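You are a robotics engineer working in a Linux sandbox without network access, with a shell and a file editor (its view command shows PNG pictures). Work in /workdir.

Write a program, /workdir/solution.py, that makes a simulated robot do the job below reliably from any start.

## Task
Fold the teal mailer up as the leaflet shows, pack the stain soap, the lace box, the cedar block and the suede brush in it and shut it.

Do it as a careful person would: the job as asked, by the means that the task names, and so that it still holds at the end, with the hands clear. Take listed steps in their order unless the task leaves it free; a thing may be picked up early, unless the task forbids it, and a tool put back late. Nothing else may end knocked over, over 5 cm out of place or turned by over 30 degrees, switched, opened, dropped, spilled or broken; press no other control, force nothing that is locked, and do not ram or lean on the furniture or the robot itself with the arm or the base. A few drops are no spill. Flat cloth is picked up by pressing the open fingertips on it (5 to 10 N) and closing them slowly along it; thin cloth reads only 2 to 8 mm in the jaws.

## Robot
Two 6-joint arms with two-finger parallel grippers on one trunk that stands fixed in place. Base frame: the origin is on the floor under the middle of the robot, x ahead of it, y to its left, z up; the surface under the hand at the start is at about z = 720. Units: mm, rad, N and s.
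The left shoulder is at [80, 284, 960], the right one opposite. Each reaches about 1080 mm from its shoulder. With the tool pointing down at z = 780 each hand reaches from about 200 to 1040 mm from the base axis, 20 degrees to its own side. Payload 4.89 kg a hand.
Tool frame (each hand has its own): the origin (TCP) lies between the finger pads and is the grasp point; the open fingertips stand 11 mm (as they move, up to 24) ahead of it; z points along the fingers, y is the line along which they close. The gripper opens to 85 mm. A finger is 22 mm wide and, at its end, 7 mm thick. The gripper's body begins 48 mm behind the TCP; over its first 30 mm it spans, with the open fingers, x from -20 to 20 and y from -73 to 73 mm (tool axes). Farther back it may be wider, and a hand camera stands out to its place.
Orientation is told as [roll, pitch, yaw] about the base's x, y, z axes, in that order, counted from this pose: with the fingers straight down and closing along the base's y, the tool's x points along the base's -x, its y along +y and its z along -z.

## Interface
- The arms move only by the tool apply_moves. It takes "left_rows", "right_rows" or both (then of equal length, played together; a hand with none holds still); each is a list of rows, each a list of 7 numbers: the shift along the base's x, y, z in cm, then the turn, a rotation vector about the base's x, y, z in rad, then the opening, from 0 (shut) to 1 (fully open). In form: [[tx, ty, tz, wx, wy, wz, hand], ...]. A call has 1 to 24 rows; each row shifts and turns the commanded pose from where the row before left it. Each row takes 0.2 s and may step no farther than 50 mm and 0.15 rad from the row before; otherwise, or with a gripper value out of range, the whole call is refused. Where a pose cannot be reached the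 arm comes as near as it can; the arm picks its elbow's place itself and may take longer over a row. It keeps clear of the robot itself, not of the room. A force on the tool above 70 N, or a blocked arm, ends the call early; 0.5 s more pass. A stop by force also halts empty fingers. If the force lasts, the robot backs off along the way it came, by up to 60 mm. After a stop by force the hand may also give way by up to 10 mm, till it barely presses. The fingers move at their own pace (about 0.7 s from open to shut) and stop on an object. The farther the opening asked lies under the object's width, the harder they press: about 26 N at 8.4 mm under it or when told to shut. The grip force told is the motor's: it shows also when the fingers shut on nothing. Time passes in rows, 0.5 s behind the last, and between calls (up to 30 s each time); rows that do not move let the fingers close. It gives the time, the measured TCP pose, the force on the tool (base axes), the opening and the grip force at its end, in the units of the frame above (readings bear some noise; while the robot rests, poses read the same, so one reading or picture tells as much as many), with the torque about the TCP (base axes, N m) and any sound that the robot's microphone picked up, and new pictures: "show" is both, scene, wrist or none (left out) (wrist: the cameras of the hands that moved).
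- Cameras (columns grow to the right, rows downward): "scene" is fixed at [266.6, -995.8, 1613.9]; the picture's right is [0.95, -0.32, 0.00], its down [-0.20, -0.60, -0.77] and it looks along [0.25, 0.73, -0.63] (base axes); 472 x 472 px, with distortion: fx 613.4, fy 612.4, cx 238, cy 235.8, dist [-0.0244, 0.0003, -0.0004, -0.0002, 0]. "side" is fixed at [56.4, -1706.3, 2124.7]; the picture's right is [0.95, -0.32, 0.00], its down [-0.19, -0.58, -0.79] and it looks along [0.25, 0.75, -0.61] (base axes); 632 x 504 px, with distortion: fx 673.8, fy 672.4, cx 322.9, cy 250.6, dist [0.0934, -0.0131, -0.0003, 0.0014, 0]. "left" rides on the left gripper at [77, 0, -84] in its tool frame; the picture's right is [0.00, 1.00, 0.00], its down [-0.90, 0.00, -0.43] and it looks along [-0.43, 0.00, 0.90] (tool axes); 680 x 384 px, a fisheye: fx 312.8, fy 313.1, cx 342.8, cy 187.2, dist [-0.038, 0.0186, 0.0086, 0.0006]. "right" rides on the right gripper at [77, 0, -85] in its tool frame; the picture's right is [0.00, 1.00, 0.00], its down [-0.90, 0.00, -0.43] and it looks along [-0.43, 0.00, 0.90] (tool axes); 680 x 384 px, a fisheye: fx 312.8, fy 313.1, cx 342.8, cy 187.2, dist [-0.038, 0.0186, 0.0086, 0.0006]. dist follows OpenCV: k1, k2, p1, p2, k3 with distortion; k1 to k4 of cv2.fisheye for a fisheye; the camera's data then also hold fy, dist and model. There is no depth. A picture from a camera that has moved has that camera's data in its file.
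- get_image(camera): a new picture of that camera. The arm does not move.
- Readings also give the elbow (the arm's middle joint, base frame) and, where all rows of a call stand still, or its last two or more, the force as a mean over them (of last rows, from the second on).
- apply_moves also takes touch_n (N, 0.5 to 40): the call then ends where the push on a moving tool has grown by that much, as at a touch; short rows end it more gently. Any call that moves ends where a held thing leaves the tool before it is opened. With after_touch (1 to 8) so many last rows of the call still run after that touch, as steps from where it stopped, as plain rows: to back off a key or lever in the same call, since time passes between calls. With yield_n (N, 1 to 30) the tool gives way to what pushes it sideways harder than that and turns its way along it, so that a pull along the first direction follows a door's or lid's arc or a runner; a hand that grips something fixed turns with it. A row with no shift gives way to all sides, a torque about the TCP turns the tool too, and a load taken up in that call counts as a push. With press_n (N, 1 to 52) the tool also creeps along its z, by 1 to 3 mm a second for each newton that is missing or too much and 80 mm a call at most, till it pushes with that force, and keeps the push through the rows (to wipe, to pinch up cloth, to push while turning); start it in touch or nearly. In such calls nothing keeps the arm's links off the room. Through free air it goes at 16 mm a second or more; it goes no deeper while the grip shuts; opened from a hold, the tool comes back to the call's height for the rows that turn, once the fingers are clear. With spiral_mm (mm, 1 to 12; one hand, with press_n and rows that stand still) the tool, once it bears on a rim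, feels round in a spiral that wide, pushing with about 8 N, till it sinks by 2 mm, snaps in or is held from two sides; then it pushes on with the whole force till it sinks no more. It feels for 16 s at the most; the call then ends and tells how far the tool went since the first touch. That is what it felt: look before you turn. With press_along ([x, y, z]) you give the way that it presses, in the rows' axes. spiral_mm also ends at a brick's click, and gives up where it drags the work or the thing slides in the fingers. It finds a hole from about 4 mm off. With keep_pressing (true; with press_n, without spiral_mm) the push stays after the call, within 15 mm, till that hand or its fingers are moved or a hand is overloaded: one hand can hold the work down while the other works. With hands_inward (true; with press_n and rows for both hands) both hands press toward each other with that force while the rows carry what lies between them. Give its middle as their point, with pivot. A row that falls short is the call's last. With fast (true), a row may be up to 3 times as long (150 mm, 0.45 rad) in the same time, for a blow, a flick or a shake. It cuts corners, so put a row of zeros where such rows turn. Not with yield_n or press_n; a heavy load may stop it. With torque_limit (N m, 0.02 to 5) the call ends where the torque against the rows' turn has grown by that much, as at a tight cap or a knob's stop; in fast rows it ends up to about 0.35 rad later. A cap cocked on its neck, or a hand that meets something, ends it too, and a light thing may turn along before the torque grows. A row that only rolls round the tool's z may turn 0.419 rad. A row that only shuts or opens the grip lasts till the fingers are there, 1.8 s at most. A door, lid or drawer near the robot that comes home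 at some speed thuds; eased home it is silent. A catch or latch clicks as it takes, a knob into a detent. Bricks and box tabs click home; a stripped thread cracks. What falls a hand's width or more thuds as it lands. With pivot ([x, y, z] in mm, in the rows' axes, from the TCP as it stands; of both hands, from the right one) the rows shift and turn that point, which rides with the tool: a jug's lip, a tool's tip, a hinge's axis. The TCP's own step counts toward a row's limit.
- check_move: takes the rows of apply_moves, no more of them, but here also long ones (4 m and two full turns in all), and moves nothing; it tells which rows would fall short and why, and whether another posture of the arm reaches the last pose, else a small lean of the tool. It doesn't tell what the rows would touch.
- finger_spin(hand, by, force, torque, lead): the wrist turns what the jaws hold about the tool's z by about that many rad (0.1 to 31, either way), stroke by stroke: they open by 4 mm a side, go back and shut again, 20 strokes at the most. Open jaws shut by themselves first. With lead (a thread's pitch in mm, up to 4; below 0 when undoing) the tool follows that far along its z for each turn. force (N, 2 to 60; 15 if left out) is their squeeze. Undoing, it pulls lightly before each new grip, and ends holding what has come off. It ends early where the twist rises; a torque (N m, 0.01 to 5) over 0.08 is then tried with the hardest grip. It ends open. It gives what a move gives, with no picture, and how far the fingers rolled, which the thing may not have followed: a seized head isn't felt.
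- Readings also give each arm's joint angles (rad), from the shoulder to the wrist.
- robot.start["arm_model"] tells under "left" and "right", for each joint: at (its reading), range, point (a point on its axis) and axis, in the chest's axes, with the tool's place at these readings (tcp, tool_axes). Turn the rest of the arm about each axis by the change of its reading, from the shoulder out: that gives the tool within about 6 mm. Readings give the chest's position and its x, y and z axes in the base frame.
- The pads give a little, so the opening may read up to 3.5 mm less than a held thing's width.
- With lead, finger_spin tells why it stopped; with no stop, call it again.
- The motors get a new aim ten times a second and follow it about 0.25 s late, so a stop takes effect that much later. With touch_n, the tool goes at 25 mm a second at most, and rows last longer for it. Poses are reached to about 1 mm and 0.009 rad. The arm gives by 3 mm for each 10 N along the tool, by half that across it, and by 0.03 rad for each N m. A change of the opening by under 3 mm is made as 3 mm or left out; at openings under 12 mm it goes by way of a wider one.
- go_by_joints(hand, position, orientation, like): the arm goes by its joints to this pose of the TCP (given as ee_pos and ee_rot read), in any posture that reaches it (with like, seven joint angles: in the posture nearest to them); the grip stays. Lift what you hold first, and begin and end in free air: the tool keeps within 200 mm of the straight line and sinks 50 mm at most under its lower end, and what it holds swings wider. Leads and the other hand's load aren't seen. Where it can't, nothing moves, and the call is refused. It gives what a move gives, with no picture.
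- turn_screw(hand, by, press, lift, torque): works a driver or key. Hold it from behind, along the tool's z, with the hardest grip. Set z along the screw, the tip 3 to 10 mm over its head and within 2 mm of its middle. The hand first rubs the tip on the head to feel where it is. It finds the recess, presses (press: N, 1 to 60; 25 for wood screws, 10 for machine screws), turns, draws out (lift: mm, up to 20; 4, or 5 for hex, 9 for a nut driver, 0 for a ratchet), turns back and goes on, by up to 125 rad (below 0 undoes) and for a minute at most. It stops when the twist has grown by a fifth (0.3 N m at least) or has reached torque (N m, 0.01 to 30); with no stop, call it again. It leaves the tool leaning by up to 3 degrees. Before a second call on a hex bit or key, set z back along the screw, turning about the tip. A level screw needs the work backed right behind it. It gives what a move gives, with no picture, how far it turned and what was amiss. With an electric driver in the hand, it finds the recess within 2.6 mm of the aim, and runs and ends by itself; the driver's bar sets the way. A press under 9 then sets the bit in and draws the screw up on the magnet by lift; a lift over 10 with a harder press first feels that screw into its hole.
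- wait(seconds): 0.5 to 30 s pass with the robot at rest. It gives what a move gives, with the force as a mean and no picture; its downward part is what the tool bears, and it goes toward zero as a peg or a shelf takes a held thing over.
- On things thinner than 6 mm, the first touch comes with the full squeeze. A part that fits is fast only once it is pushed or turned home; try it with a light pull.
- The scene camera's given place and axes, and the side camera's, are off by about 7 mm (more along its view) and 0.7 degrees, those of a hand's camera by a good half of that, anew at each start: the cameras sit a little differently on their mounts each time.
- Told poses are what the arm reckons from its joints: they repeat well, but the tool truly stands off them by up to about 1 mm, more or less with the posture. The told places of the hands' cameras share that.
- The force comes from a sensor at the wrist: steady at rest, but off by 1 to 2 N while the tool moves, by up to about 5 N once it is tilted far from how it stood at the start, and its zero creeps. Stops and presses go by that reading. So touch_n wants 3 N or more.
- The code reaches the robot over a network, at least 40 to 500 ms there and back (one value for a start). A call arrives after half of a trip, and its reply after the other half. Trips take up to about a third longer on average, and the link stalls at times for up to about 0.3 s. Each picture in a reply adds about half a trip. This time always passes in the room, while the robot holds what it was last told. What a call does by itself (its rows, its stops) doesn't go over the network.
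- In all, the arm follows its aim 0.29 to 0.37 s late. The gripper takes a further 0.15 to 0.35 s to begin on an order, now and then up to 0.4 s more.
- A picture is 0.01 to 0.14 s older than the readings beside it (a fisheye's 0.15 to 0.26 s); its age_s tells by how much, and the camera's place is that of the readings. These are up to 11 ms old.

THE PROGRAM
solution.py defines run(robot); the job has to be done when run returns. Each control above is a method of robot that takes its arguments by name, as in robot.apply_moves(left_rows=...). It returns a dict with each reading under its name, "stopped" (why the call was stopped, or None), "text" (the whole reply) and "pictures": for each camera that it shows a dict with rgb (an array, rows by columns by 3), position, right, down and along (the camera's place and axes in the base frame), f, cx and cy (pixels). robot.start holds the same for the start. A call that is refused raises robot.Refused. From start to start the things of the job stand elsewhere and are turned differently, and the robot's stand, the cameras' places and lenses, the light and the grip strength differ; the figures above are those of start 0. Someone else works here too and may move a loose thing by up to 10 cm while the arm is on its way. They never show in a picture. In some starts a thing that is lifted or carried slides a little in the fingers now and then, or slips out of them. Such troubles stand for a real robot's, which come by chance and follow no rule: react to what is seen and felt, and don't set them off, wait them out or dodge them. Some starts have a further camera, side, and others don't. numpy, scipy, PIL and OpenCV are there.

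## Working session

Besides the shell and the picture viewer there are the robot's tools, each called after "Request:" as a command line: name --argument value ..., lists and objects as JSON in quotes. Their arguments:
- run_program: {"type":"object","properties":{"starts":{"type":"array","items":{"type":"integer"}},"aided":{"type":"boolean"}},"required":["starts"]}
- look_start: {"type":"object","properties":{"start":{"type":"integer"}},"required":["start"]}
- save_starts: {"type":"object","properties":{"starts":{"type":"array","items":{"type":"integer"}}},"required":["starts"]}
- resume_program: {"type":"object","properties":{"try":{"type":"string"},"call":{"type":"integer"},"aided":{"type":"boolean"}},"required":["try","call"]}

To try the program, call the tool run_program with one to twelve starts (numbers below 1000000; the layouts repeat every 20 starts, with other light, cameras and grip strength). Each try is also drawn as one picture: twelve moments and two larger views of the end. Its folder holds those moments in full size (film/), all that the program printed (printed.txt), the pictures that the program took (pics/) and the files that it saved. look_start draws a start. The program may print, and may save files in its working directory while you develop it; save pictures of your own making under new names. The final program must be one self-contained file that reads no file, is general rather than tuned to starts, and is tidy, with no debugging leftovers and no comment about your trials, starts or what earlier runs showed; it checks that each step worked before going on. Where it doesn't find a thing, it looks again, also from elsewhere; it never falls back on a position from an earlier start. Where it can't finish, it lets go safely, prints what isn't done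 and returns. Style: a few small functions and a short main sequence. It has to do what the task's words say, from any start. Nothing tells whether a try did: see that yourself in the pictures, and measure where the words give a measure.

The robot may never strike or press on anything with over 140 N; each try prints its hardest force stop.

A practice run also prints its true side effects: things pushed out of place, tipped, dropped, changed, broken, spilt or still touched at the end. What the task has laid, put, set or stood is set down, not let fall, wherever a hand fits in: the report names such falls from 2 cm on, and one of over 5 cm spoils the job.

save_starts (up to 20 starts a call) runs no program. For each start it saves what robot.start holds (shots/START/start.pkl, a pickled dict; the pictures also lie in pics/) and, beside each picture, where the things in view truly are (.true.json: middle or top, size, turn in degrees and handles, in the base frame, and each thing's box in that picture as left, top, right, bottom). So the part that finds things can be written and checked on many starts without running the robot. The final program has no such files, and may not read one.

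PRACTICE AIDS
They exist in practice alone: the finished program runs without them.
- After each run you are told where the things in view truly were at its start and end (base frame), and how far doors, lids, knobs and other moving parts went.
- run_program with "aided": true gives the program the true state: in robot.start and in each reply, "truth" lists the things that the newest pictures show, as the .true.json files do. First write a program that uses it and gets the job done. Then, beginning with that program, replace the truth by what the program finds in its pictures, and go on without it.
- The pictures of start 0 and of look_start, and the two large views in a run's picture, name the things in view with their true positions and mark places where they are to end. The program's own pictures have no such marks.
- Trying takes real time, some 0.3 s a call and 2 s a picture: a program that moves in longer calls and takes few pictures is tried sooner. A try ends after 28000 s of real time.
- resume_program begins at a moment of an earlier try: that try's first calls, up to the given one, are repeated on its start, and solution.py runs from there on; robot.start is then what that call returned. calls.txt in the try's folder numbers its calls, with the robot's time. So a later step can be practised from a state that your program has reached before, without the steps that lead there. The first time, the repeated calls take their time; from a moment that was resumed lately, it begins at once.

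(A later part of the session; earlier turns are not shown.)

```bash
cd /workdir && ls && wc -l src/*.py && cat mk lg && ./lg 047 3 | head -150
```

```text
__pycache__
exp
lg
mk
out
pics
runs
shots
sim
solution.py
src
start0
tools
    76 src/dev.py
    49 src/dev_v2.py
   360 src/job.py
   246 src/job_v1.py
   246 src/job_v2.py
   340 src/job_v3.py
   347 src/job_v4.py
   360 src/job_v5.py
   298 src/lid.py
   124 src/lid_v1.py
   124 src/lid_v2.py
   221 src/lid_v3.py
   242 src/lid_v4.py
   279 src/lid_v5.py
   151 src/motion.py
   120 src/motion_v1.py
   127 src/motion_v2.py
   145 src/motion_v3.py
   145 src/motion_v4.py
   235 src/vision.py
   183 src/vision_v2.py
   198 src/vision_v3.py
   215 src/vision_v4.py
   222 src/vision_v5.py
  5053 total
#!/bin/bash
cd /workdir; cat src/motion.py src/vision.py src/job.py src/lid.py src/dev.py ${1:+exp/state.py exp/$1.py} > solution.py; python3 -m py_compile solution.py
#!/bin/bash
N=${1:-$(ls /workdir/runs | tail -1 | cut -c1-3)}
for D in /workdir/runs/${N}_start${2:-*}; do echo "== $(basename $D)"; cat $(find $D -name log.txt) | grep -v 'held thing' | grep -E "${G:-.}" | sed 's/\[ */[/g; s/  */ /g; s/\. / /g; s/\.\]/]/g' | cut -c1-${W:-200}; tail -1 $D/printed.txt | cut -c1-200; done
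== 047_start3
survey#0 t=3 n=193 at [412 -32] -117 err [2.9 -3.1] -0.0 st[2 -1] la[1 -2] ce[1 -4] su[-1 -4]
gauged#1 t=16 n=275 at [409 -33] -117 err [0.6 -0.3] 0.4 cams [-2.4 -0.4 -2.1 0.1 0.1 0.5] [-1.4 1 9.7 0.2 0.2 0.1] foot 692/?
 pushed low -1.3 t=38 |l [-21 -128 0] F[-2 -19 2] g0 |r [-10 40 6] F[3 -1 43] g21 
 peeled t=50 |l [-21 -136 39] F[0 1 0] g0 |r [-10 38 6] F[5 1 43] g22 17:17/6 36:25/8 55:28/7
 over t=57 |l [-21 -41 32] F[1 -2 4] g0 |r [-10 38 6] F[5 1 43] g22 
look#2 t=76 n=241 at [411 -36] -118 err [0.9 0.5] -0.3 moved [2 1] FW=79/79
look#3 t=96 n=227 at [346 -80] -90 err [0.9 -0.1] 0.1 moved [0 0]
 pushed low -0.8 t=120 |l [-39 167 6] F[-2 -7 46] g22 |r [1 302 0] F[2 19 2] g0 
 peeled t=132 |l [-39 167 6] F[-2 -6 45] g22 |r [0 308 35] F[0 0 0] g0 17:20/7 36:21/7 55:22/6
 raised t=152 |l [-178 0 6] F[-1 -4 34] g85 |r [0 -41 172] F[0 2 3] g0 |box [-0.1 0.2] 0.1 
look#4 t=161 n=212 at [347 -77] -90 err [0.6 -0.9] 0.4 moved [-3 1] BW=55/? TF=22/23
 over t=182 |l [-178 0 5] F[0 -4 34] g85 |r [22 29 35] F[0 5 8] g0 
look#5 t=202 n=224 at [347 -76] -90 err [1 -1] 0.4 moved [-1 0] BW=79/?
look#6 t=218 n=266 at [469 -80] -90 err [1.3 0.9] 0.1 moved [0 -1]
look#7 t=258 n=273 at [470 -79] -90 err [1.5 0.4] -0.0 moved [-1 0] RFE=90/88 RBE=88/88 DRIFT 2.2
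look#8 t=300 n=267 at [470 -80] -90 err [0.2 1.1] -0.1 moved [1 0] LFE=89/90 LBE=91/87 DRIFT 2.4
 pushed low -1.4 t=318 |l [-223 -1 -1] F[-12 1 3] g0 |r [30 -2 7] F[0 -7 37] g22 
 peeled t=329 |l [-237 -1 43] F[0 0 0] g0 |r [30 -2 7] F[2 -5 40] g21 20:14/3 41:16/4 62:15/4
 raised t=334 |l [-122 25 78] F[-1 -1 1] g55 |r [30 -2 7] F[1 -5 40] g21 |box [1.2 1.1] -0.1 LIW=34 LOW=90 LWT=6
 roll t=342 |l [-87 25 37] F[15 1 8] g23 |r [30 -2 7] F[1 -5 40] g21 
 palm t=353 |l [-93 33 18] F[2 0 24] g14 |r [29 -1 7] F[-3 -2 39] g21 
 seat t=365 |l [-95 32 16] F[-7 -2 58] g10 |r [29 -1 7] F[-3 -2 38] g21 
 NOTE t=370 heard: click, click
 palm t=374 |l [-93 32 15] F[1 1 33] g14 |r [29 -1 7] F[-3 -2 39] g21 
 seat t=375 |l [-95 32 14] F[-3 0 36] g10 |r [29 -1 7] F[-3 -2 39] g21 
look#9 t=388 n=183 at [473 -82] -90 err [0.9 -0.4] 0.3 moved [2 3] LOW=90/90 LIW=88/89
 pushed low -1.0 t=404 |l [-31 -2 6] F[-5 -4 37] g21 |r [226 0 0] F[11 0 2] g0 
 peeled t=416 |l [-31 -2 6] F[-5 -4 37] g21 |r [238 -1 44] F[-1 1 0] g0 20:11/2 41:13/3 62:11/3
 raised t=420 |l [-31 -2 6] F[-4 -4 37] g21 |r [122 25 78] F[2 -2 1] g55 |box [1.9 3.7] -1.7 LIW=89 LOW=90 LWT=90 RIW=36 ROW=90 RWT=7
 roll t=431 |l [-31 -2 6] F[-6 -7 40] g22 |r [92 25 35] F[-5 -1 5] g22 
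 palm t=441 |l [-30 0 6] F[-4 -2 41] g21 |r [95 33 19] F[0 2 25] g14 
 NOTE t=451 heard: click, click
 seat t=451 |l [-30 0 6] F[-4 -2 40] g21 |r [97 33 17] F[6 3 48] g10 CLICK
look#10 t=463 n=168 at [479 -81] -91 err [1.4 -0.5] -0.1 moved [-2 5] ROW=90/90 RWT=92/80 RIW=88/99
 wing t=479 |l [-102 -27 57] F[-3 -4 33] g35 |r [57 49 89] F[1 -5 1] g0 
look#11 t=491 n=153 at [479 -81] -91 err [0.8 -0.2] 0.1 moved [1 1] RLW=92/96 RWT=92/80 RIW=88/99
 wing t=507 |l [-57 50 90] F[-4 -2 0] g0 |r [104 -27 56] F[2 -4 31] g38 
look#12 t=519 n=136 at [480 -80] -91 err [0.8 -0.9] -0.2 moved [-1 1] LLW=92/97 RWT=92/80 RIW=88/99
 tuck pinched t=533 |l [0 56 194] F[1 0 0] g3 |r [103 -27 58] F[-2 -5 35] g37 
look#13 t=554 n=140 at [482 -82] -91 err [0.3 -0.6] 0.4 moved [1 2] TF=68/66 RWT=92/80 RIW=88/99
 stain#14 h=150 sc 87 at [-380 -108] 88 err [1.1 0.1] -1 z738
 stain#15 h=70 sc 50 at [-381 -108] 88 err [1.1 1 ] -1 z738
 stain#16 h=45 sc 40 at [-381 -108] 88 err [1.1 1 ] -1 z738
 surface 728.3 tilt 0 t=576 |l [-380 -109 8] F[0 0 0] g64 |r [332 -94 261] F[0 0 0] g85 
 lifted t=579 |l [-382 -107 39] F[0 0 -2] g42 |r [332 -94 261] F[-1 0 0] g85 
 slid 0.0 t=584 |l [-175 -40 43] F[-1 0 -1] g42 |r [332 -94 261] F[0 0 0] g85 
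 follow n=217 [-2.6 0.1] t=585 |l [-175 -40 43] F[-1 0 -1] g42 |r [332 -94 261] F[-1 0 1] g85 
 down 1 t=595 |l [-40 25 15] F[0 0 0] g42 |r [332 -94 261] F[0 0 0] g85 
 stain#17 h=0 sc 88 at [-41 26] 1 err [-1.4 -0.7] 2 z732
 lace #18 h=150 sc 88 at [-456 -112] 82 err [-0.1 1.4] -1 z737
 lace #19 h=70 sc 87 at [-456 -112] 82 err [-0.1 1.4] -1 z737
 lace #20 h=45 sc 79 at [-456 -112] 82 err [-0.1 1.4] -1 z737
 surface 728.7 tilt 0 t=620 |l [-455 -112 9] F[-1 1 0] g62 |r [332 -94 260] F[-1 0 0] g85 
 lifted t=624 |l [-455 -112 39] F[0 0 -2] g38 |r [332 -94 260] F[0 0 0] g85 
 slid 0.0 t=629 |l [-175 -39 42] F[0 0 -1] g38 |r [332 -94 260] F[-1 0 0] g85 
 follow n=219 [-2.4 0.2] t=630 |l [-175 -39 42] F[0 0 -1] g38 |r [332 -94 260] F[-1 0 0] g85 
 down 1 t=641 |l [39 27 15] F[0 0 0] g38 |r [332 -94 260] F[0 0 0] g85 
 lace #21 h=0 sc 83 at [38 27] 1 err [-2.4 1.3] 2 z731
 cedar#22 h=150 sc 90 at [-528 -99] -89 err [-0.1 1 ] 2 z737
 cedar#23 h=70 sc 90 at [-528 -100] -89 err [-1.1 1 ] 2 z737
 cedar#24 h=45 sc 90 at [-528 -100] -89 err [-1.1 1 ] 2 z737
 surface 728.8 tilt 0 t=667 |l [-527 -99 9] F[0 1 0] g62 |r [332 -94 260] F[0 0 0] g85 
 lifted t=671 |l [-528 -100 39] F[0 0 -2] g40 |r [332 -94 260] F[0 0 0] g85 
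 slid 0.0 t=677 |l [-175 -39 43] F[-1 0 -2] g40 |r [332 -94 260] F[0 0 0] g85 
 follow n=220 [-2.1 -0 ] t=678 |l [-175 -39 43] F[-1 0 -1] g40 |r [332 -94 260] F[0 0 0] g85 
 down 1 t=688 |l [40 -25 12] F[-1 0 0] g40 |r [332 -94 260] F[0 0 0] g85 
 cedar#25 h=0 sc 87 at [39 -25] 1 err [-0.4 2.3] 1 z731
 suede#26 h=150 sc 83 at [-604 -100] 82 err [1.7 1.9] -1 z737
 suede#27 h=70 sc 83 at [-605 -102] 82 err [-0.3 2.2] -1 z737
 suede#28 h=45 sc 86 at [-604 -101] 82 err [0.7 2 ] -1 z737
 surface 728.4 tilt 0 t=714 |l [-605 -101 8] F[0 1 0] g52 |r [332 -94 260] F[0 -1 0] g85 
 lifted t=718 |l [-605 -100 35] F[0 0 -1] g30 |r [332 -94 260] F[0 0 0] g85 
 slid 0.0 t=723 |l [-175 -40 43] F[-1 0 -1] g30 |r [332 -94 260] F[0 0 0] g85 
 follow n=224 [-2 0.2] t=724 |l [-175 -41 43] F[-1 0 -1] g30 |r [332 -94 260] F[0 0 0] g85 
 down 1 t=734 |l [-40 -24 7] F[-1 0 -1] g30 |r [332 -94 260] F[0 0 0] g85 
 suede#29 h=0 sc 74 at [-41 -25] 1 err [-1.4 0.3] 1 z731
look#30 t=744 n=146 at [482 -81] -91 err [0.7 -0.7] 0.4 moved [0 0] RWT=92/80 RIW=88/99
 lid 48 t=760 |l [-16 -34 131] F[-1 1 2] g72 |r [103 -28 59] F[-1 -7 35] g38 
 home t=774 |l [-16 -57 58] F[-3 5 15] g52 |r [103 -27 59] F[0 -6 35] g37 
look#31 t=781 n=136 at [482 -82] -91 err [0.3 -0.1] 0.3 moved [0 0] LID=111/? RWT=92/80 RIW=88/99
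The mailer is folded, packed and shut.
```

```bash
cd /workdir && cat src/motion.py src/vision.py
```

```text
import re
from contextlib import suppress

import cv2
import numpy as np
from scipy.optimize import least_squares
from scipy.spatial.transform import Rotation

LEFT, RIGHT = -1, 1
NAME = {LEFT: "left", RIGHT: "right"}
U, V, Z = np.eye(3)
DOWN = np.diag([-1.0, 1.0, -1.0])
OPEN = 85.0
TABLE, BOARD = 720.0, 729.0
WOOD = np.float32([0.68, 0.55, 0.40])
# name: width, height of the fingertips over its base, place in the mailer
GOODS = {"stain soap": (42, 6, (-40, 27)), "lace box": (40, 6, (40, 28)),
         "cedar block": (40, 6, (40, -26)), "suede brush": (30, 2, (-40, -24))}
WELL_SEEN = 80  # edge points a picture that agree with the model of the mailer
SEEN = {}


class Failed(Exception):
    """A step that cannot be finished."""


def turn(axis, degrees):
    return Rotation.from_rotvec(np.radians(degrees) * np.asarray(axis, float)).as_matrix()


def polar(first, second, degrees):
    """The unit vector that lies so many degrees from the first towards the second."""
    return first * np.cos(np.radians(degrees)) + second * np.sin(np.radians(degrees))


def finger_reach(gap):
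    """How far the fingertips stand ahead of the TCP at this opening."""
    return np.sqrt(57.5 ** 2 - (gap / 2 - 5.5) ** 2) - 33


class Frame:
    """A place and heading on the table: for the mailer u runs along it, v to the lid, z up."""

    def __init__(self, origin, yaw):
        self.origin, self.yaw, self.axes = np.array(origin, float), yaw, turn(Z, yaw)

    def world(self, point):
        return self.origin + np.asarray(point) @ self.axes.T

    def local(self, point):
        return (np.asarray(point) - self.origin) @ self.axes

    def pose(self, tip, gap=0.0, yaw=0.0, lean=0 * U, pad=0 * U):
        """A hand pose with the fingertips' middle, or the tip of the pad on side `pad`, at `tip`.

        At yaw 0 the fingers close along u. The hand's body leans towards `lean` (degrees)."""
        axes = turn(np.cross(Z, lean), 1) @ turn(Z, 90 + yaw) @ DOWN
        offset = axes @ [0, np.sign(axes[:, 1] @ pad) * gap / 2, finger_reach(gap)]
        return self.world(tip - offset), self.axes @ axes, gap


class Hands:
    """Moves both hands through lists of poses (TCP, axes, opening)."""

    def __init__(self, robot):
        self.robot, self.reply, self.clicks = robot, robot.start, 0
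        self.aim = {side: self.pose(side) for side in NAME}
        self.last_stop = dict(self.aim)

    def read(self, side, what):
        return np.array(self.reply[f"{NAME[side]}_{what}"], float)

    def pose(self, side):
        axes = Rotation.from_euler("xyz", self.read(side, "ee_rot")).as_matrix() @ DOWN
        return self.read(side, "ee_pos"), axes, float(np.clip(self.read(side, "finger_gap"), 0, OPEN))

    def force(self, side):
        return self.read(side, "contact_force")

    def rows(self, ways, step):
        """Cuts the ways into rows, and tells which leg each row belongs to."""
        rows, legs = {side: [] for side in ways}, []
        for leg in range(max(map(len, ways.values()), default=0)):
            steps = {}
            for side, way in ways.items():
                (p0, r0, g0), (p1, r1, g1) = self.aim[side], way[min(leg, len(way) - 1)]
                steps[side] = p1 - p0, Rotation.from_matrix(r1 @ r0.T).as_rotvec(), g0, g1
                self.aim[side] = p1, r1, g1
            count = 1 + int(max(max(np.linalg.norm(d) / step, np.linalg.norm(w) / 0.145)
                                for d, w, _, _ in steps.values()))
            legs += [leg] * count
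            for side, (d, w, g0, g1) in steps.items():
                rows[side] += [[*(d / count / 10).tolist(), *(w / count).tolist(), float(g / OPEN)]
                               for g in np.linspace(g0, g1, count + 1)[1:]]
        return rows, legs

    def move(self, ways, step=45.0, patience=8, **options):
        """Plays the hands' ways together. True if a touch ended them.

        It goes on after stops that only tell of a thing let go or of a jolt on the other hand."""
        (rows, legs), done = self.rows(ways, step), 0
        while done < len(legs):
            self.reply = self.robot.apply_moves(**{NAME[side] + "_rows": rows[side][done:done + 24] for side in ways}, **options)
            self.clicks += self.reply["text"].count("click")
            note(self.reply)
            why = self.reply["stopped"]
            short = re.search(r"row (\d+):.*short by ([\d.]+) mm", self.reply["text"])
            if not why and (not short or float(short.group(2)) < 3):
                done += int(short.group(1)) if short else 24
                continue
            self.recover(ways, why)
            if why and "as was asked" in why:
                return True
            harmless = ["left the tool"] + [f"({NAME[side]} hand)" for side in NAME if side not in ways]
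            if not (why and patience and any(words in why for words in harmless)):
                raise Failed(why or "a place is out of reach")
            leg = legs[done + int(re.search(r"row (\d+)", why).group(1)) - 1]
            return self.move({side: way[min(leg, len(way) - 1):] for side, way in ways.items()}, step, patience - 1, **options)
        return False

    def settle(self, *sides):
        """Takes the measured poses as the hands' aims."""
        self.aim.update({side: (*self.pose(side)[:2], self.aim[side][2]) for side in sides})

    def recover(self, moving, stopped):
        """A stop makes both hands aim where they are: the one that held still takes up its push again."""
        wanted = dict(self.aim)
        self.settle(*(NAME if stopped else moving))
        self.last_stop = dict(self.aim)
        for side in NAME:
            if side not in moving and np.linalg.norm(wanted[side][0] - self.aim[side][0]) > 2.5:
                self.go(side, wanted[side], step=4)

    def go(self, side, *poses, **options):
        return self.move({side: poses}, **options)

    def shifted(self, side, shift, gap=None):
        position, axes, opening = self.aim[side]
        return position + shift, axes, opening if gap is None else gap

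    def push(self, side, zero, *loads):
        """Moves a hand on until it pushes with each load (way, newtons). False if it meets nothing."""
        for _ in range(10):
            missing = [newtons + (self.force(side) - zero) @ way for way, newtons in loads]
            if all(abs(lack) < 1.2 + 0.04 * newtons for lack, (_, newtons) in zip(missing, loads)):
                return True
            self.go(side, self.shifted(side, sum(way * np.clip(0.3 * lack, -3, 3) for lack, (way, _) in zip(missing, loads))))
        return False

    def wait(self, seconds):
        self.reply = self.robot.wait(seconds=seconds)


def strip(u0, u1, v0, v1):
    return [(u0, v0), (u1, v0), (u1, v1), (u0, v1)]


def border(corners):
    """Closely spaced points round a flat shape."""
    corners = np.c_[corners, np.zeros(len(corners))]
    return np.vstack([np.linspace(a, b, 1 + int(np.linalg.norm(b - a) / 6), endpoint=False)
                      for a, b in zip(corners, np.roll(corners, -1, 0))])


def blank():
    """The flat mailer's panels: name -> (parent, point on its crease, way out from the crease, outline)."""
    panels = {"floor": (None, 0 * U, V, strip(-98.2, 98.2, -61.5, 61.5)),
              "front": ("floor", -61.5 * V, -V, strip(-95, 95, -119, -61.5)),
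              "back": ("floor", 61.5 * V, V, strip(-95, 95, 61.5, 119.7)),
              "lid": ("back", 119.7 * V, V, strip(-87, 87, 119.7, 239.3)),
              "tuck": ("lid", 239.3 * V, V, [(-82, 239.3), (82, 239.3), (82, 272), (77, 284), (65, 290),
                                             (-65, 290), (-77, 284), (-82, 272)])}
    ear = np.array([(95, 65.1), (148, 65.1), (151, 67), (151, 102), (127, 115), (95, 118)])
    wing = [(87, 122), (97, 125), (107, 132), (116, 142), (124, 153), (130, 164), (134, 172), (134, 214), (87, 231)]
    for side in NAME:
        for name, parent, outline in (
                ("front ear", "front", ear * [1, -1]), ("back ear", "back", ear), ("wing", "lid", wing),
                ("outer", "floor", strip(98.3, 156.7, -61.5, 61.5)), ("top", (side, "outer"), strip(156.7, 163.4, -58, 58)),
                ("inner", (side, "top"), [(163.4, -58), (218, -55), (218, 55), (163.4, 58)])):
            panels[side, name] = parent, side * outline[0][0] * U, side * U, np.multiply(outline, [side, 1])
    return {name: (*crease, border(corners)) for name, (*crease, corners) in panels.items()}


PANELS = blank()
TABLE_TOP = border(strip(250, 950, -550, 580)) + TABLE * Z


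def outlines(box, folds):
    """Each panel's outline and normal in the room, with the creases folded by these angles."""
    places = {None: (box.axes, box.world(1.5 * Z))}
    for name, (parent, point, out, outline) in PANELS.items():
        axes, origin = places[parent]
        folded = axes @ turn(np.cross(out, Z), folds.get(name, 0))
        places[name] = folded, origin + (axes - folded) @ point
    return [(places[name][1] + panel[3] @ places[name][0].T, places[name][0][:, 2]) for name, panel in PANELS.items()]


def sample(image, pixels):
    flat = pixels.reshape(-1, pixels.shape[-2], 2).astype(np.float32)
    return cv2.remap(image, flat, None, cv2.INTER_LINEAR).reshape(pixels.shape[:-1])


class View:
    """A picture from a hand's camera, whose mounting `error` is a shift (mm) and a turn (degrees)."""

    def __init__(self, picture, error):
        self.camera, self.error = picture, error
        rgb = cv2.GaussianBlur(picture["rgb"].astype(np.float32) / 255, (0, 0), 0.7)
        hue, saturation, value = cv2.split(cv2.cvtColor(rgb, cv2.COLOR_RGB2HSV))
        wood = (hue > 20) & (hue < 50) & (saturation > 0.2) & (value > 0.2) & (self.silhouette([self.project(TABLE_TOP)]) > 0)
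        if wood.mean() > 0.05:
            rgb *= WOOD / np.median(rgb[wood], axis=0)
        self.hue, self.saturation, self.value = cv2.split(cv2.cvtColor(rgb, cv2.COLOR_RGB2HSV))
        self.tint = rgb @ np.float32([-1, 0.5, 0.5])
        self.teal = (self.hue > 160) & (self.hue < 198) & (self.saturation > 0.25) & (self.tint > 0.04)
        self.warm = (self.hue < 70) & (self.saturation > 0.12) & (self.value > 0.2)
        self.evidence = self.teal.astype(np.float32) - self.warm

    def project(self, points):
        camera = self.camera
        axes = np.array([camera["right"], camera["down"], camera["along"]])
        seen = ((points - camera["position"]) @ axes.T - self.error[:3]) @ turn(self.error[3:], 1)
        radius = np.hypot(seen[..., 0], seen[..., 1]) + 1e-9
        angle = np.minimum(np.arctan2(radius, seen[..., 2]), 1.5)
        bent = angle * np.polyval([*camera["dist"][::-1], 1], angle ** 2)
        return seen[..., :2] * (bent / radius)[..., None] * [camera["f"], camera["fy"]] + [camera["cx"], camera["cy"]]

    def faces(self, panels):
        """Where the outlines of the panels' nearer faces lie in the picture."""
        return [self.project(outline + 1.5 * normal * np.sign((self.camera["position"] - outline[0]) @ normal))
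                for outline, normal in panels]

    def silhouette(self, faces):
        mask = np.zeros(self.camera["rgb"].shape[:2], np.uint8)
        for face in faces:
            cv2.fillPoly(mask, [np.round(8 * face).astype(np.int32)], 1, shift=3)
        return mask

    def edges(self, panels, reach):
        """The silhouette's points that have a step from card to table within reach: indices, steps, normals."""
        faces = self.faces(panels)
        points, mask = np.vstack(faces), self.silhouette(faces)
        normals = np.vstack([np.roll(face, 1, 0) - np.roll(face, -1, 0) for face in faces])[:, ::-1] * [1, -1]
        normals /= np.linalg.norm(normals, axis=1, keepdims=True) + 1e-9
        normals *= sample(mask, points - 2 * normals)[:, None] - 1.0 * sample(mask, points + 2 * normals)[:, None]
        steps = np.arange(-reach, reach + 0.1, 0.5)

        def probe(image, beyond):
            return sample(image, points[:, None] + (steps[:, None] + beyond) * normals[:, None])

        fall = np.maximum(probe(self.tint, -0.5) - probe(self.tint, 0.5), 0)
        for beyond in -3, 3, 7:
            fall *= probe(self.evidence, beyond) * np.sign(beyond) < -0.5
        nearest = steps[np.argmax(fall / (1 + (steps / reach) ** 2), axis=1)]
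        fall *= abs(steps - nearest[:, None]) <= 2
        found = np.flatnonzero(fall.sum(1) > 0.05)
        offsets = fall[found] @ steps / fall[found].sum(1)
        return found, points[found] + offsets[:, None] * normals[found], normals[found]

    def plan(self, image, centre, half, pitch):
        """The image as seen from above on the level of `centre`: x runs along its rows."""
        span = np.arange(-half, half, pitch)
        return sample(np.float32(image), self.project(centre + span[:, None] * U + span[:, None, None] * V))


def search(views, box, folds, reach, swing):
    """The place, within reach (mm) and swing (degrees) of the given one, that covers the most card."""
    panels = outlines(Frame(0 * U, 0), folds)
    points = np.vstack([0.85 * outline + 0.15 * outline.mean(0) for outline, _ in panels])[::6]
    while reach > 5:
        span, best = np.linspace(-reach, reach, 19), []
        origins = box.origin + (span[:, None, None] * U + span[:, None] * V).reshape(-1, 1, 3)
        for yaw in box.yaw + np.linspace(-swing, swing, 11 + 2 * int(swing / 12)):
            spots = origins + points @ turn(Z, yaw).T
            scores = sum(sample(view.evidence, view.project(spots)).sum(1) for view in views)
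            best.append((scores.max(), yaw, *origins[scores.argmax(), 0]))
        _, yaw, *origin = max(best)
        box, reach, swing = Frame(origin, yaw), reach / 4, min(swing / 3, 15)
    return box


def agreement(views, box, folds):
    """How well the folded model covers the card, and only the card, in the pictures."""
    panels = outlines(box, folds)
    return sum((view.evidence * view.silhouette(view.faces(panels))).sum() for view in views)


def refine(views, box, folds, free, errors=()):
    """Fits the place, the free creases and any cameras' errors to the card's edges. Also counts those a picture that fit."""
    def model(x):
        for error, values in zip(errors, x[3 + len(free):].reshape(-1, 6)):
            error[:] = values
        return Frame(box.origin + [*x[:2], 0], box.yaw + x[2]), {**folds, **{k: folds[k] + a for k, a in zip(free, x[3:])}}

    def misfit(x):
        panels = outlines(*model(x))
        return np.concatenate([((np.vstack(view.faces(panels))[found] - steps) * normals).sum(1)
                               for view, (found, steps, normals) in zip(views, matches)])

    def cost(x):
        off = misfit(x) * 5 / reach
        return np.r_[np.sign(off) * np.sqrt(np.log1p(off ** 2)), x / spread]

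    spread = np.array([30, 30, 10] + [5] * len(free) + [1, 1, 1.5, 0.1, 0.1, 0.1] * len(errors))
    x = np.zeros(len(spread))
    for reach in (14, 7, 3):
        matches = [view.edges(outlines(*model(x)), reach) for view in views]
        x = least_squares(cost, x, x_scale=spread, max_nfev=8).x
    return *model(x), (abs(misfit(x)) < 1.2).sum() / len(views)


def locate(views, box, folds, loose=(), unsure=()):
    """The mailer's place and folds that fit the pictures best, starting from what is believed."""
    def likeliest(place, guess, crease):
        angles = guess[crease] + np.arange(-120, 121, 10)
        return max(angles[abs(angles - 35) < 68], key=lambda a: agreement(views, place, {**guess, crease: a}) - 4 * abs(a - guess[crease]))

    def fitted(place):
        guess = dict(folds)
        for crease in unsure:
            guess[crease] = likeliest(place, guess, crease)
        return refine(views, place, guess, [crease for crease in PANELS if crease in (*loose, *unsure)])

    fits = [fitted(box), fitted(search(views, box, folds, 120, 30))]
    if max(fit[2] for fit in fits) < 1.5 * WELL_SEEN:
        fits += [fitted(search(views, Frame(box.origin, yaw), folds, 280, 45)) for yaw in (0, 90, 180, 270)]
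    return max(fits, key=lambda fit: fit[2])


def cues(view, good):
    """Maps of the pixels that look like the good, each with the size of its patch: near by, in glare, from afar."""
    hue, saturation = (view.hue + 60) % 360 - 60, view.saturation
    if good == "stain soap":
        return [((hue > 43) & (hue < 70) & (saturation > 0.3), 75, 44), ((hue > 48) & (hue < 75) & (view.value > 0.6), 75, 44)]
    if good == "lace box":
        return [((hue < 10) & (saturation > 0.1) & (view.value > 0.2), 73, 42)]
    if good == "cedar block":
        return [((hue > 9) & (hue < 25) & (saturation > 0.25), 72, 42)]
    # The brush is known by bristles darker than all around, and on the mailer's floor by its wood.
    coloured = np.uint8((abs(hue - 178) < 28) & (saturation > 0.45) | (abs(hue + 9) < 21) & (saturation > 0.55))
    coloured = cv2.dilate(cv2.erode(coloured, np.ones((3, 3))), np.ones((7, 7)))
    value = cv2.morphologyEx(np.where(coloured, 0.35, view.value), cv2.MORPH_OPEN, np.ones((3, 3)))
    shade = value / (cv2.morphologyEx(value, cv2.MORPH_CLOSE, np.ones((61, 61))) + 1e-3)
    wood = cv2.morphologyEx(np.uint8((hue > 25) & (hue < 43) & (saturation > 0.2) & (view.value > 0.16)), cv2.MORPH_CLOSE, np.ones((9, 9)))
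    return [(np.clip(2 - shade / black, 0, 1), 62, 22) for black in (0.19, 0.3)] + [(wood, 73, 28)]


def find_good(views, good, centre, half):
    """The frame, within `half` mm of the centre, of an oblong of the good's colour and size, or None."""
    pitch, found = 1 + half // 250, []
    for view, cue, *size in [(view, *cue) for view in views for cue in cues(view, good)]:
        length, width, rim = [2 * int(mm / pitch / 2) + 1 for mm in (*size, 4)]
        plan = view.plan(cue, centre, half + 40, pitch)
        span = pitch * np.arange(len(plan)) - half - 40
        away = np.hypot(span, span[:, None]) / half
        for yaw in range(-135, 45, 3):
            turned = cv2.warpAffine(plan, cv2.getRotationMatrix2D((len(plan) / 2,) * 2, yaw, 1), plan.shape)
            ends, flanks = cv2.blur(turned, (rim, width)), cv2.blur(turned, (length, rim))
            beside = [np.roll(band, way * ((extent + rim) // 2 + 1), axis) for way in (-1, 1)
                      for band, extent, axis in ((ends, length, 1), (flanks, width, 0))]
            score = (cv2.blur(turned, (length, width)) - np.max(beside, 0) - 0.15 * away ** 2) * (away < 1)
            row, column = np.unravel_index(score.argmax(), score.shape)
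            found.append((score.max(), yaw, span[column], span[row]))
    score, yaw, u, v = max(found)
    SEEN[good] = 100 * score
    return Frame(Frame(centre, yaw).world([u, v, 0]), yaw) if score > 0.35 else None


def slid_by(view, good, top):
    """How far a held good lies off the middle of the jaws. Both its ends must agree, as shade can hide either."""
    (cue, length, _), along = cues(view, good)[0], np.arange(-65, 65)
    spots = top.world(along[:, None, None] * U + np.arange(-9, 10)[:, None] * V)
    covered = along[sample(np.float32(cue), view.project(spots)).mean(1) > 0.3]
    SEEN['ends'] = covered[[0, -1]] if len(covered) else None
    return np.median([0, covered[0] + 44, covered[-1] - length / 2 - 1.5]) if len(covered) else 0


def leaflet_foot(views, box):
    """How far ahead the leaflet begins, judged by its teal drawings."""
    foot = np.inf
    for view in views:
        card = cv2.dilate(view.silhouette(view.faces(outlines(box, {}))), np.ones((15, 15)))
        plan = view.plan(view.teal & (card == 0), box.origin + 450 * U, 330, 4)
        columns = np.flatnonzero(cv2.erode(plan, np.ones((3, 3))).max(0) > 0.5)
        foot = min([foot, *(box.origin[0] + 95 + 4 * columns[:1])])
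    return foot
```

```bash
cd /workdir && cat src/job.py
```

```text
def above(pose, height):
    return pose[0] + height * Z, pose[1], pose[2]


def chain(start, out, *links):
    """The end of a row of panels, each given as (length, fold angle), that lay flat along `out`."""
    angles = np.cumsum([angle for _, angle in links])
    return start + sum(length * polar(out, Z, angle) for (length, _), angle in zip(links, angles))


def between(*keys, count=6):
    """Evenly spread steps from each key to the next."""
    return np.vstack([keys[0]] + [np.linspace(a, b, count + 1)[1:] for a, b in zip(keys, keys[1:])])


class Bench:
    """The hands, their cameras, and what is known of the mailer and the goods."""

    def __init__(self, robot):
        self.hands, self.attempt = Hands(robot), 0
        self.errors = {side: np.zeros(6) for side in NAME}
        self.box, self.folds, self.goods = None, dict.fromkeys(PANELS, 0), {}
        self.loose = {"front", "back", "lid", "tuck"}

    def view(self, side):
        return View(self.hands.robot.get_image(camera=NAME[side])["pictures"][NAME[side]], self.errors[side])

    def pictures(self, *sides):
        self.hands.wait(0.5)
        return [self.view(side) for side in sides]

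    def withdraw(self):
        """Lets go and draws each hand that is low back along its fingers."""
        ways = {}
        for side in NAME:
            (position, axes, asked), gap = self.hands.aim[side], self.hands.pose(side)[2]
            if position[2] < TABLE + 130:
                gap = min(OPEN, gap + 12) if gap > asked + 2.5 else asked
                ways[side] = [(position, axes, gap)] * 2 + [(position - 70 * axes[:, 2] + 15 * Z, axes, gap)]
        with suppress(Failed):
            self.hands.move(ways)

    def lookouts(self, shift=0 * U):
        """Pictures of the mailer from both sides."""
        x, y, _ = self.box.world(85 * V) - 85 * U
        stand = Frame([max(x, 400), y, TABLE], -90)
        self.withdraw()
        with suppress(Failed):
            self.hands.move({side: [stand.pose(side * 170 * U - 70 * V + 260 * Z + shift, OPEN, side * 65, side * 10 * U)]
                             for side in NAME})
        views = self.pictures(*NAME)
        self.hands.settle(*[side for side in NAME if np.abs(self.hands.pose(side)[1] - self.hands.aim[side][1]).max() > 0.025])
        return views

    def stand_aside(self, side, *ys):
        """Takes an idle hand out of the way of work at these places."""
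        y = -side * (max(-side * y for y in ys) + 330)
        self.hands.go(side, Frame([380, y, TABLE], -90).pose(260 * Z, OPEN, side * 65, side * 10 * U))

    def overlook(self, x, y, height):
        """Pictures of the table from high above."""
        self.hands.move({side: [Frame([x, 0, TABLE], -90).pose([side * y, 0, height], OPEN)] for side in NAME})
        return self.pictures(*NAME)

    def survey(self):
        """Finds the flat mailer, the goods and the leaflet, and gauges the cameras on the mailer."""
        views = []
        for place in (430, 230, 420), (540, 260, 380), (380, 170, 480):
            views += self.overlook(*place)
            self.box, _, fit = locate(views, Frame([500, -70, TABLE], -90), self.folds)
            for good in GOODS:
                others = [place.origin for place in self.goods.values() if place]
                around = (np.mean(others, 0), 240) if others else (np.array([560, 300, BOARD + 17]), 400)
                self.goods[good] = find_good(views, good, *around)
            told(self, 'survey', views, fit)
            if fit > WELL_SEEN and all(self.goods.values()):
                break
        else:
            raise Failed("the mailer and the goods are not all to be seen")
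        near = self.lookouts(150 * V - 30 * Z) + self.lookouts()
        box = locate(near, self.box, self.folds)[0]
        unmoved = np.linalg.norm(box.origin - self.box.origin) < 12
        self.box, _, fit = refine(near + views * int(unmoved), box, self.folds, [], list(self.errors.values()))
        told(self, 'gauged', near, fit)
        return leaflet_foot(views + near, self.box), min(good.origin[1] for good in self.goods.values())

    def look(self, *unsure):
        """Finds the mailer anew, and the angles of the creases that are in doubt."""
        views = []
        for shift in 0 * U, 60 * V + 50 * Z, -40 * V + 90 * Z:
            views += self.lookouts(shift)
            box, folds, fit = locate(views, self.box, self.folds, self.loose, unsure)
            if fit > WELL_SEEN:
                self.box, self.folds = box, folds
                told(self, 'look', views, fit)
                return
        raise Failed("the mailer is not to be seen")

    def fold(self, action, expected, *arguments):
        """Does a step until the creases are seen to stand at about the expected angles."""
        for self.attempt in range(5):
            try:
                action(*arguments)
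                self.folds.update(expected)
            except Failed as trouble:
                print(f"{action.__name__}: {trouble}")
                dbg(self, 'FAILED ' + str(trouble)[:70])
            self.look(*expected)
            if all(self.folds[crease] > angle - 12 for crease, angle in expected.items()):
                self.folds.update({crease: angle for crease, angle in expected.items() if crease not in self.loose})
                return
        raise Failed(f"the step '{action.__name__.replace('_', ' ')}' does not work")


class Tray(Bench):
    """The steps that fold the flat mailer into an open tray."""

    def floor_grip(self, side, u=30, v=-3):
        """A hold on the floor that leaves the other side free."""
        return Frame(self.box.world(side * u * U + v * V), -90).pose(8 * Z, 20, side * 90, side * 27 * U)

    def pin(self, side, pose, newtons):
        """Presses the mailer on the table with the fingertips."""
        hands = self.hands
        hands.go(side, above(pose, 5))
        zero = hands.force(side)
        hands.go(side, above(pose, -0.27 * newtons), step=2.5)
        if not hands.push(side, zero, (-Z, newtons)):
            raise Failed("no hold on the mailer")

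    def peel(self, side, grip, hinge, out, length, start, newtons=21, end=55):
        """Butts the shut fingers against the edge of a panel, `start` degrees off the table, and lifts it by friction."""
        hands, box = self.hands, self.box
        outward, start = box.axes @ out, start * (start > 6)

        def finger(reach, height, angle=0):
            tip = hinge * [1, 1, 0] + height * Z + (12 if out[1] else 8) * out + reach * polar(out, Z, angle)
            return box.pose(tip, 0, 0, -2 * out)

        def place(pose):
            return (pose[0] - finger(0, 0)[0]) @ np.c_[outward, Z]

        hands.move({side: [finger(length + 8, 90), finger(length + 8, 4)], -side: [above(grip, 90), above(grip, 6)]})
        zero, edge = hands.force(side), length * np.cos(np.radians(start))
        on_table = hands.go(side, finger(length + 8, -4), step=1, touch_n=3)
        low = place(hands.aim[side])[1] - 0.7 if on_table else (-3, 0.8)[self.attempt % 2]
        self.pin(-side, grip, 45 if out[1] else 38)
        hands.go(side, finger(length + 8, low), finger(edge - 2, low), step=2.5)
        hands.push(side, zero, (-outward, newtons), *[(-Z, 2.5)] * on_table)
        dbg(self, 'pushed low %.1f' % low)
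        if (hands.force(side) - zero) @ outward < newtons / 2:
            raise Failed("the fingers missed the panel's edge")
        if out[1]:
            box = self.box = Frame(box.origin + (place(hands.pose(side))[0] - edge) * outward, box.yaw)
        reach, low = place(hands.aim[side])
        radius, low = reach / np.cos(np.radians(start)), low - reach * np.tan(np.radians(start))
        feed = 0.6
        for angles in np.array_split(np.linspace(start + 1, end, 36), 3):
            radii = radius - feed * np.linspace(0.4, 1, len(angles))
            hands.go(side, *[finger(r, low, angle) for r, angle in zip(radii, angles)])
            thrust = (hands.force(side) - zero) @ polar(outward, Z, angles[-1])
            ARC.append('%d:%.0f/%.0f' % (angles[-1], thrust, (hands.force(side) - zero) @ polar(outward, Z, angles[-1] - 90)))
            if thrust < 2:
                raise Failed("the panel slipped off the fingers")
            radius, feed = radii[-1], np.clip(0.2 * (newtons - thrust) + 0.3, -1, 2)
        hands.go(side, finger(length + 3, 0, end - 7), finger(length + 16 + 8 * abs(out[0]), 0, 32), step=15)
        dbg(self, 'peeled')

    def crease(self, side, way, inward):
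        """Pushes a wall over as far as it goes and lets the crease set."""
        hands, zero = self.hands, self.hands.force(side)
        hands.go(side, *way)
        over = self.box.axes @ polar(inward, -Z, 47)
        for _ in range(3):
            if (zero - hands.force(side)) @ over < 6.5:
                hands.go(side, hands.shifted(side, 2 * over))
        dbg(self, 'over')
        hands.wait(10)

    def free_hand(self):
        """The hand on whose side the front wall lies, else the left."""
        return RIGHT if np.cos(np.radians(self.box.yaw)) > 0.57 else LEFT

    def front_wall(self):
        hands, side = self.hands, self.free_hand()
        hinge, grip = np.array([side * 21, -61.5, 1.5]), self.floor_grip(-side, -10, 38)

        def finger(point, angle):
            return self.box.pose(point - 11 * V, 0, 0, -min(15, angle / 6) * V)

        if self.folds["front"] < 22:
            self.peel(side, grip, hinge, -V, 57.5, self.folds["front"])
        else:
            hands.move({side: [finger(hinge - 65 * V + 90 * Z, 0)], -side: [above(grip, 90), above(grip, 6)]})
            self.pin(-side, grip, 45)
        hands.go(side, finger(hinge - 65 * V + 4 * Z, 0))
        self.crease(side, [finger(chain(hinge, -V, (54, a)) - 18 * Z, a) for a in range(25, 86, 10)]
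                    + [finger(chain(hinge, -V, (44, a), (3, -90)), a) for a in range(95, 136, 10)], V)
        hands.go(side, *[finger(chain(hinge, -V, (47, a), (3, -90)), a) for a in (120, 100, 80, 60)],
                 finger(hinge - 30 * V + 90 * Z, 0))

    def slide_to(self, x, y):
        """Takes the mailer by its front wall and slides it to a place, with its lid pointing ahead."""
        for tolerance in 15, 15, 25, 40, 60:
            shift, swing = [x, y, TABLE] - self.box.origin, (90 - self.box.yaw) % 360 - 180
            if np.linalg.norm(shift) < tolerance and abs(swing) < tolerance / 3:
                return
            side, yaw = self.free_hand(), 90 if swing > 20 else -90
            frames = [Frame(self.box.origin + part * shift, self.box.yaw + turned * swing)
                      for part, turned in between((0, 0), (0.6, 0.15), (1, 1), count=3)]

            def pinch(frame, gap):
                return frame.pose(-62 * V + 28 * Z, gap, yaw)

            with suppress(Failed):
                self.stand_aside(-side, self.box.origin[1], y)
                self.hands.go(side, above(pinch(self.box, 50), 90), pinch(self.box, 50), *[pinch(self.box, 0)] * 2)
                self.box = frames[-1]
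                self.hands.go(side, *[pinch(frame, 0) for frame in frames], step=20)
            self.hands.go(side, *[self.hands.shifted(side, 0, 40)] * 3)
            self.look()
        raise Failed("the mailer cannot be slid into place")

    def lift_lid(self):
        """Peels the tuck flap off the table and lifts lid and back wall by it."""
        hands, hinge = self.hands, np.array([0, 61.5, 1.5])

        def finger(point, lean=10):
            return self.box.pose(point + 11 * V, 0, 0, lean * V + 10 * U)

        if self.folds["tuck"] < 20:
            self.peel(RIGHT, self.floor_grip(LEFT, 40, 165), hinge + 177.8 * V, V, 50.7, self.folds["tuck"])
            hands.go(LEFT, hands.shifted(LEFT, 90 * Z))
        else:
            hands.go(RIGHT, finger(hinge + 231 * V + 150 * Z))
        grip = self.flap_grip()
        hands.move({LEFT: [above(grip, 80), above(grip, 6)], RIGHT: [finger(hinge + 231 * V + 4 * Z)]})
        self.pin(LEFT, grip, 35)
        way = []
        for wall, lid, tuck in between((0, 0, 28), (4, 4, 36), (30, 8, 32), (70, 10, 30), (112, 10, 30), count=4):
            edge = chain(hinge, V, (58.2, wall), (119.6, lid), (50.7, tuck))
            way.append(finger(edge - 20 * polar(V, Z, max(90, wall + lid + tuck)), min(25, 10 + wall / 4)))
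        hands.go(RIGHT, *way, step=20)
        hands.wait(2)
        dbg(self, 'raised')
        hands.go(RIGHT, finger(hinge - 90 * V + 265 * Z, 20))

    def flap_grip(self):
        """A hold on the flat left side wall, out of the lid's way."""
        return self.box.pose(-178 * U + 7 * Z, OPEN, -90, -22 * U)

    def back_wall(self):
        hands, box, hinge = self.hands, self.box, np.array([20, 61.5, 1.5])

        def finger(point, lean):
            return box.pose(point + 7 * V, 0, 90, lean * V + 10 * U)

        grip = self.flap_grip()
        hands.move({LEFT: [above(grip, 80), above(grip, 6)], RIGHT: [finger(hinge + 215 * V - 20 * U + 255 * Z, 8)]})
        self.pin(LEFT, grip, 35)
        hands.go(RIGHT, finger(hinge + 215 * V - 20 * U + 100 * Z, 8), finger(hinge + 100 * V + 45 * Z, 50))
        way = [finger(chain(hinge, V, (46, a), (4, -90)) - 5 * V + 3 * Z, 50) for a in range(34, 139, 8)]
        self.crease(RIGHT, way, -V)
        hands.go(RIGHT, *way[:2:-2], finger(hinge + 80 * V + 40 * U + 70 * Z, 45),
                 box.pose(200 * U + 100 * V + 120 * Z, 0, 90, 20 * U))

    def ears(self, side):
        """Turns both ears of a side inwards, then sets the walls that they pressed back upright."""
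        hands, box = self.hands, self.box
        out, grip = side * U, self.floor_grip(-side)
        hands.move({side: [box.pose(190 * out - 40 * V + 90 * Z, 0, side * 90, 40 * out)],
                    -side: [above(grip, 90), above(grip, 6)]})
        self.pin(-side, grip, 20)
        for inward in V, -V:
            def finger(angle, radius=40):
                face = polar(out, inward, angle - 90)
                clear = 8 * abs(face @ U) + 7 * abs(face @ V) + 1
                tip = 95 * out - 65 * inward + radius * polar(out, inward, angle) + clear * face
                return box.pose(tip + (11 + 9 * np.sin(np.radians(angle))) * Z, 0, side * 90,
                                40 * out + 28 * max(0, face @ inward) * inward)

            way = [finger(a) for a in range(-15, 166, 15)]
            hands.go(side, finger(20, 85), finger(-10, 85), *way)
            hands.wait(2)
            hands.go(side, *way[-2:5:-2], finger(55, 60))
        back = (165, 40, 60), (165, 130, 125), (118, 130, 125), *[(118, 66, 130)] * 2, (118, 100, 130), (165, 100, 125)
        front = (165, -105, 60), (80, -100, 42), *[(80, -70, 42)] * 2, (80, -95, 42), (150, -95, 70)
        hands.go(side, *[box.pose([side * u, v, z], 0, side * 90, 55 * out) for u, v, z in back + front])

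    def side_wall(self, side):
        """Raises a side wall and rolls its inner half over the ears with one finger of the open hand."""
        hands, box = self.hands, self.box
        out, grip = side * U, self.floor_grip(-side)
        base = 98.3 * out + 1.5 * Z

        def finger(point, gap, outward, risen=1, pad=-out):
            return box.pose(point + risen * (25 * V + Z), gap, 0, outward * out - 24 * risen * V, pad)

        flap = self.folds[side, "top"] + self.folds[side, "inner"]
        lifted = flap + self.folds[side, "outer"]
        if lifted < 25:
            self.peel(side, grip, base + 61.7 * out, out, 58, lifted, 12, 62)
        else:
            hands.move({side: [finger(base + 145 * out + 90 * Z, 0, 10, 0)], -side: [above(grip, 90), above(grip, 6)]})
            self.pin(-side, grip, 38)
        roll = [finger(82 * out + 92 * Z, 58, 8), finger(66 * out + 88 * Z, 58, 8), finger(55 * out + 78 * Z, 62, 5)]
        for angle, outer in zip(range(0, 76, 15), (114, 110, 104, 103, 103, 103)):
            point = 93 * out + 66 * Z + (42 - angle / 12) * polar(-out, -Z, angle)
            roll.append(finger(point, outer - point @ out, 0))
        if flap < 65:
            way = [finger(base + 142 * out + 3 * Z, 0, 22, 0)]
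            keys = (0, 26, 0, 22, 14), (0, 44, 0, 38, 32), (40, 38, 15, 28, 32), (90, 38, 55, 8, 26)
            for wall, top, gap, outward, depth in between(*keys, count=5):
                # The flap's edge has to stay above the shoulder on the finger's back.
                edge = chain(base, out, (58.4, wall), (6.7, top / 5), (54.6, top * 4 / 5))
                shoulder = edge - depth * polar(out, Z, max(90 - outward, wall + top))
                tip = shoulder - 7 * polar(Z, out, outward) + 16 * polar(out, -Z, outward)
                way.append(finger(tip + max(0, 4.5 - tip[2]) * Z, gap, outward, (wall / 90) ** 2))
        else:
            # A flap that is folded over already goes between the fingers, and the outer one raises the wall.
            keys = (110, 22, OPEN, 45), (48, 30, OPEN, 45), (48, 60, OPEN, 45), (48, 90, OPEN, 40), (48, 90, 58, 27)
            way = [finger(chain(base, out, (radius, wall), (2, -90)), gap, outward, pad=out)
                   for radius, wall, gap, outward in between(*keys, count=3)]
            roll = roll[5:]
        hands.go(side, *way, step=20 if flap > 65 else 45)
        dbg(self, 'raised')
        self.folds.update({(side, "outer"): 90, (side, "top"): 92, (side, "inner"): 88})
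        hands.clicks = 0
        hands.go(side, *roll, step=4)
        dbg(self, 'roll')
        self.latch(side)
        self.folds.update(front=90, back=90)
        self.loose -= {"front", "back"}

    def latch(self, side):
        """Bears on the rolled wall with the palm and squeezes it till both tabs click into the floor."""
        hands = self.hands

        def straddle(z, gap=14, v=33, lean=45):
            return self.box.pose([side * 94.5, v, z], gap, 0, -lean * V)

        hands.go(side, *[straddle(31, 14, 25, 24)] * 2, straddle(33, 14, 29, 35), straddle(34), step=8)
        zero = hands.force(side)
        for newtons in 24, 34, 44, 44:
            hands.go(side, straddle(26), straddle(20 - newtons / 3), step=3)
            hands.push(side, zero, (-Z, newtons))
            dbg(self, 'palm')
            hands.go(side, *[hands.shifted(side, 0, 0)] * 2)
            for _ in range(16):
                if hands.clicks < 2 and (hands.force(side) - zero)[2] < 56:
                    hands.go(side, hands.shifted(side, -1.5 * Z))
            dbg(self, 'seat')
            hands.go(side, *[hands.shifted(side, 0, 14)] * 2, straddle(30))
            if hands.clicks >= 2:
                break
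        hands.go(side, straddle(30, 26), straddle(70, 26, 5, 35), straddle(125, 26, -15, 10))
        if hands.clicks < 2:
            raise Failed("the tabs did not click in")
```

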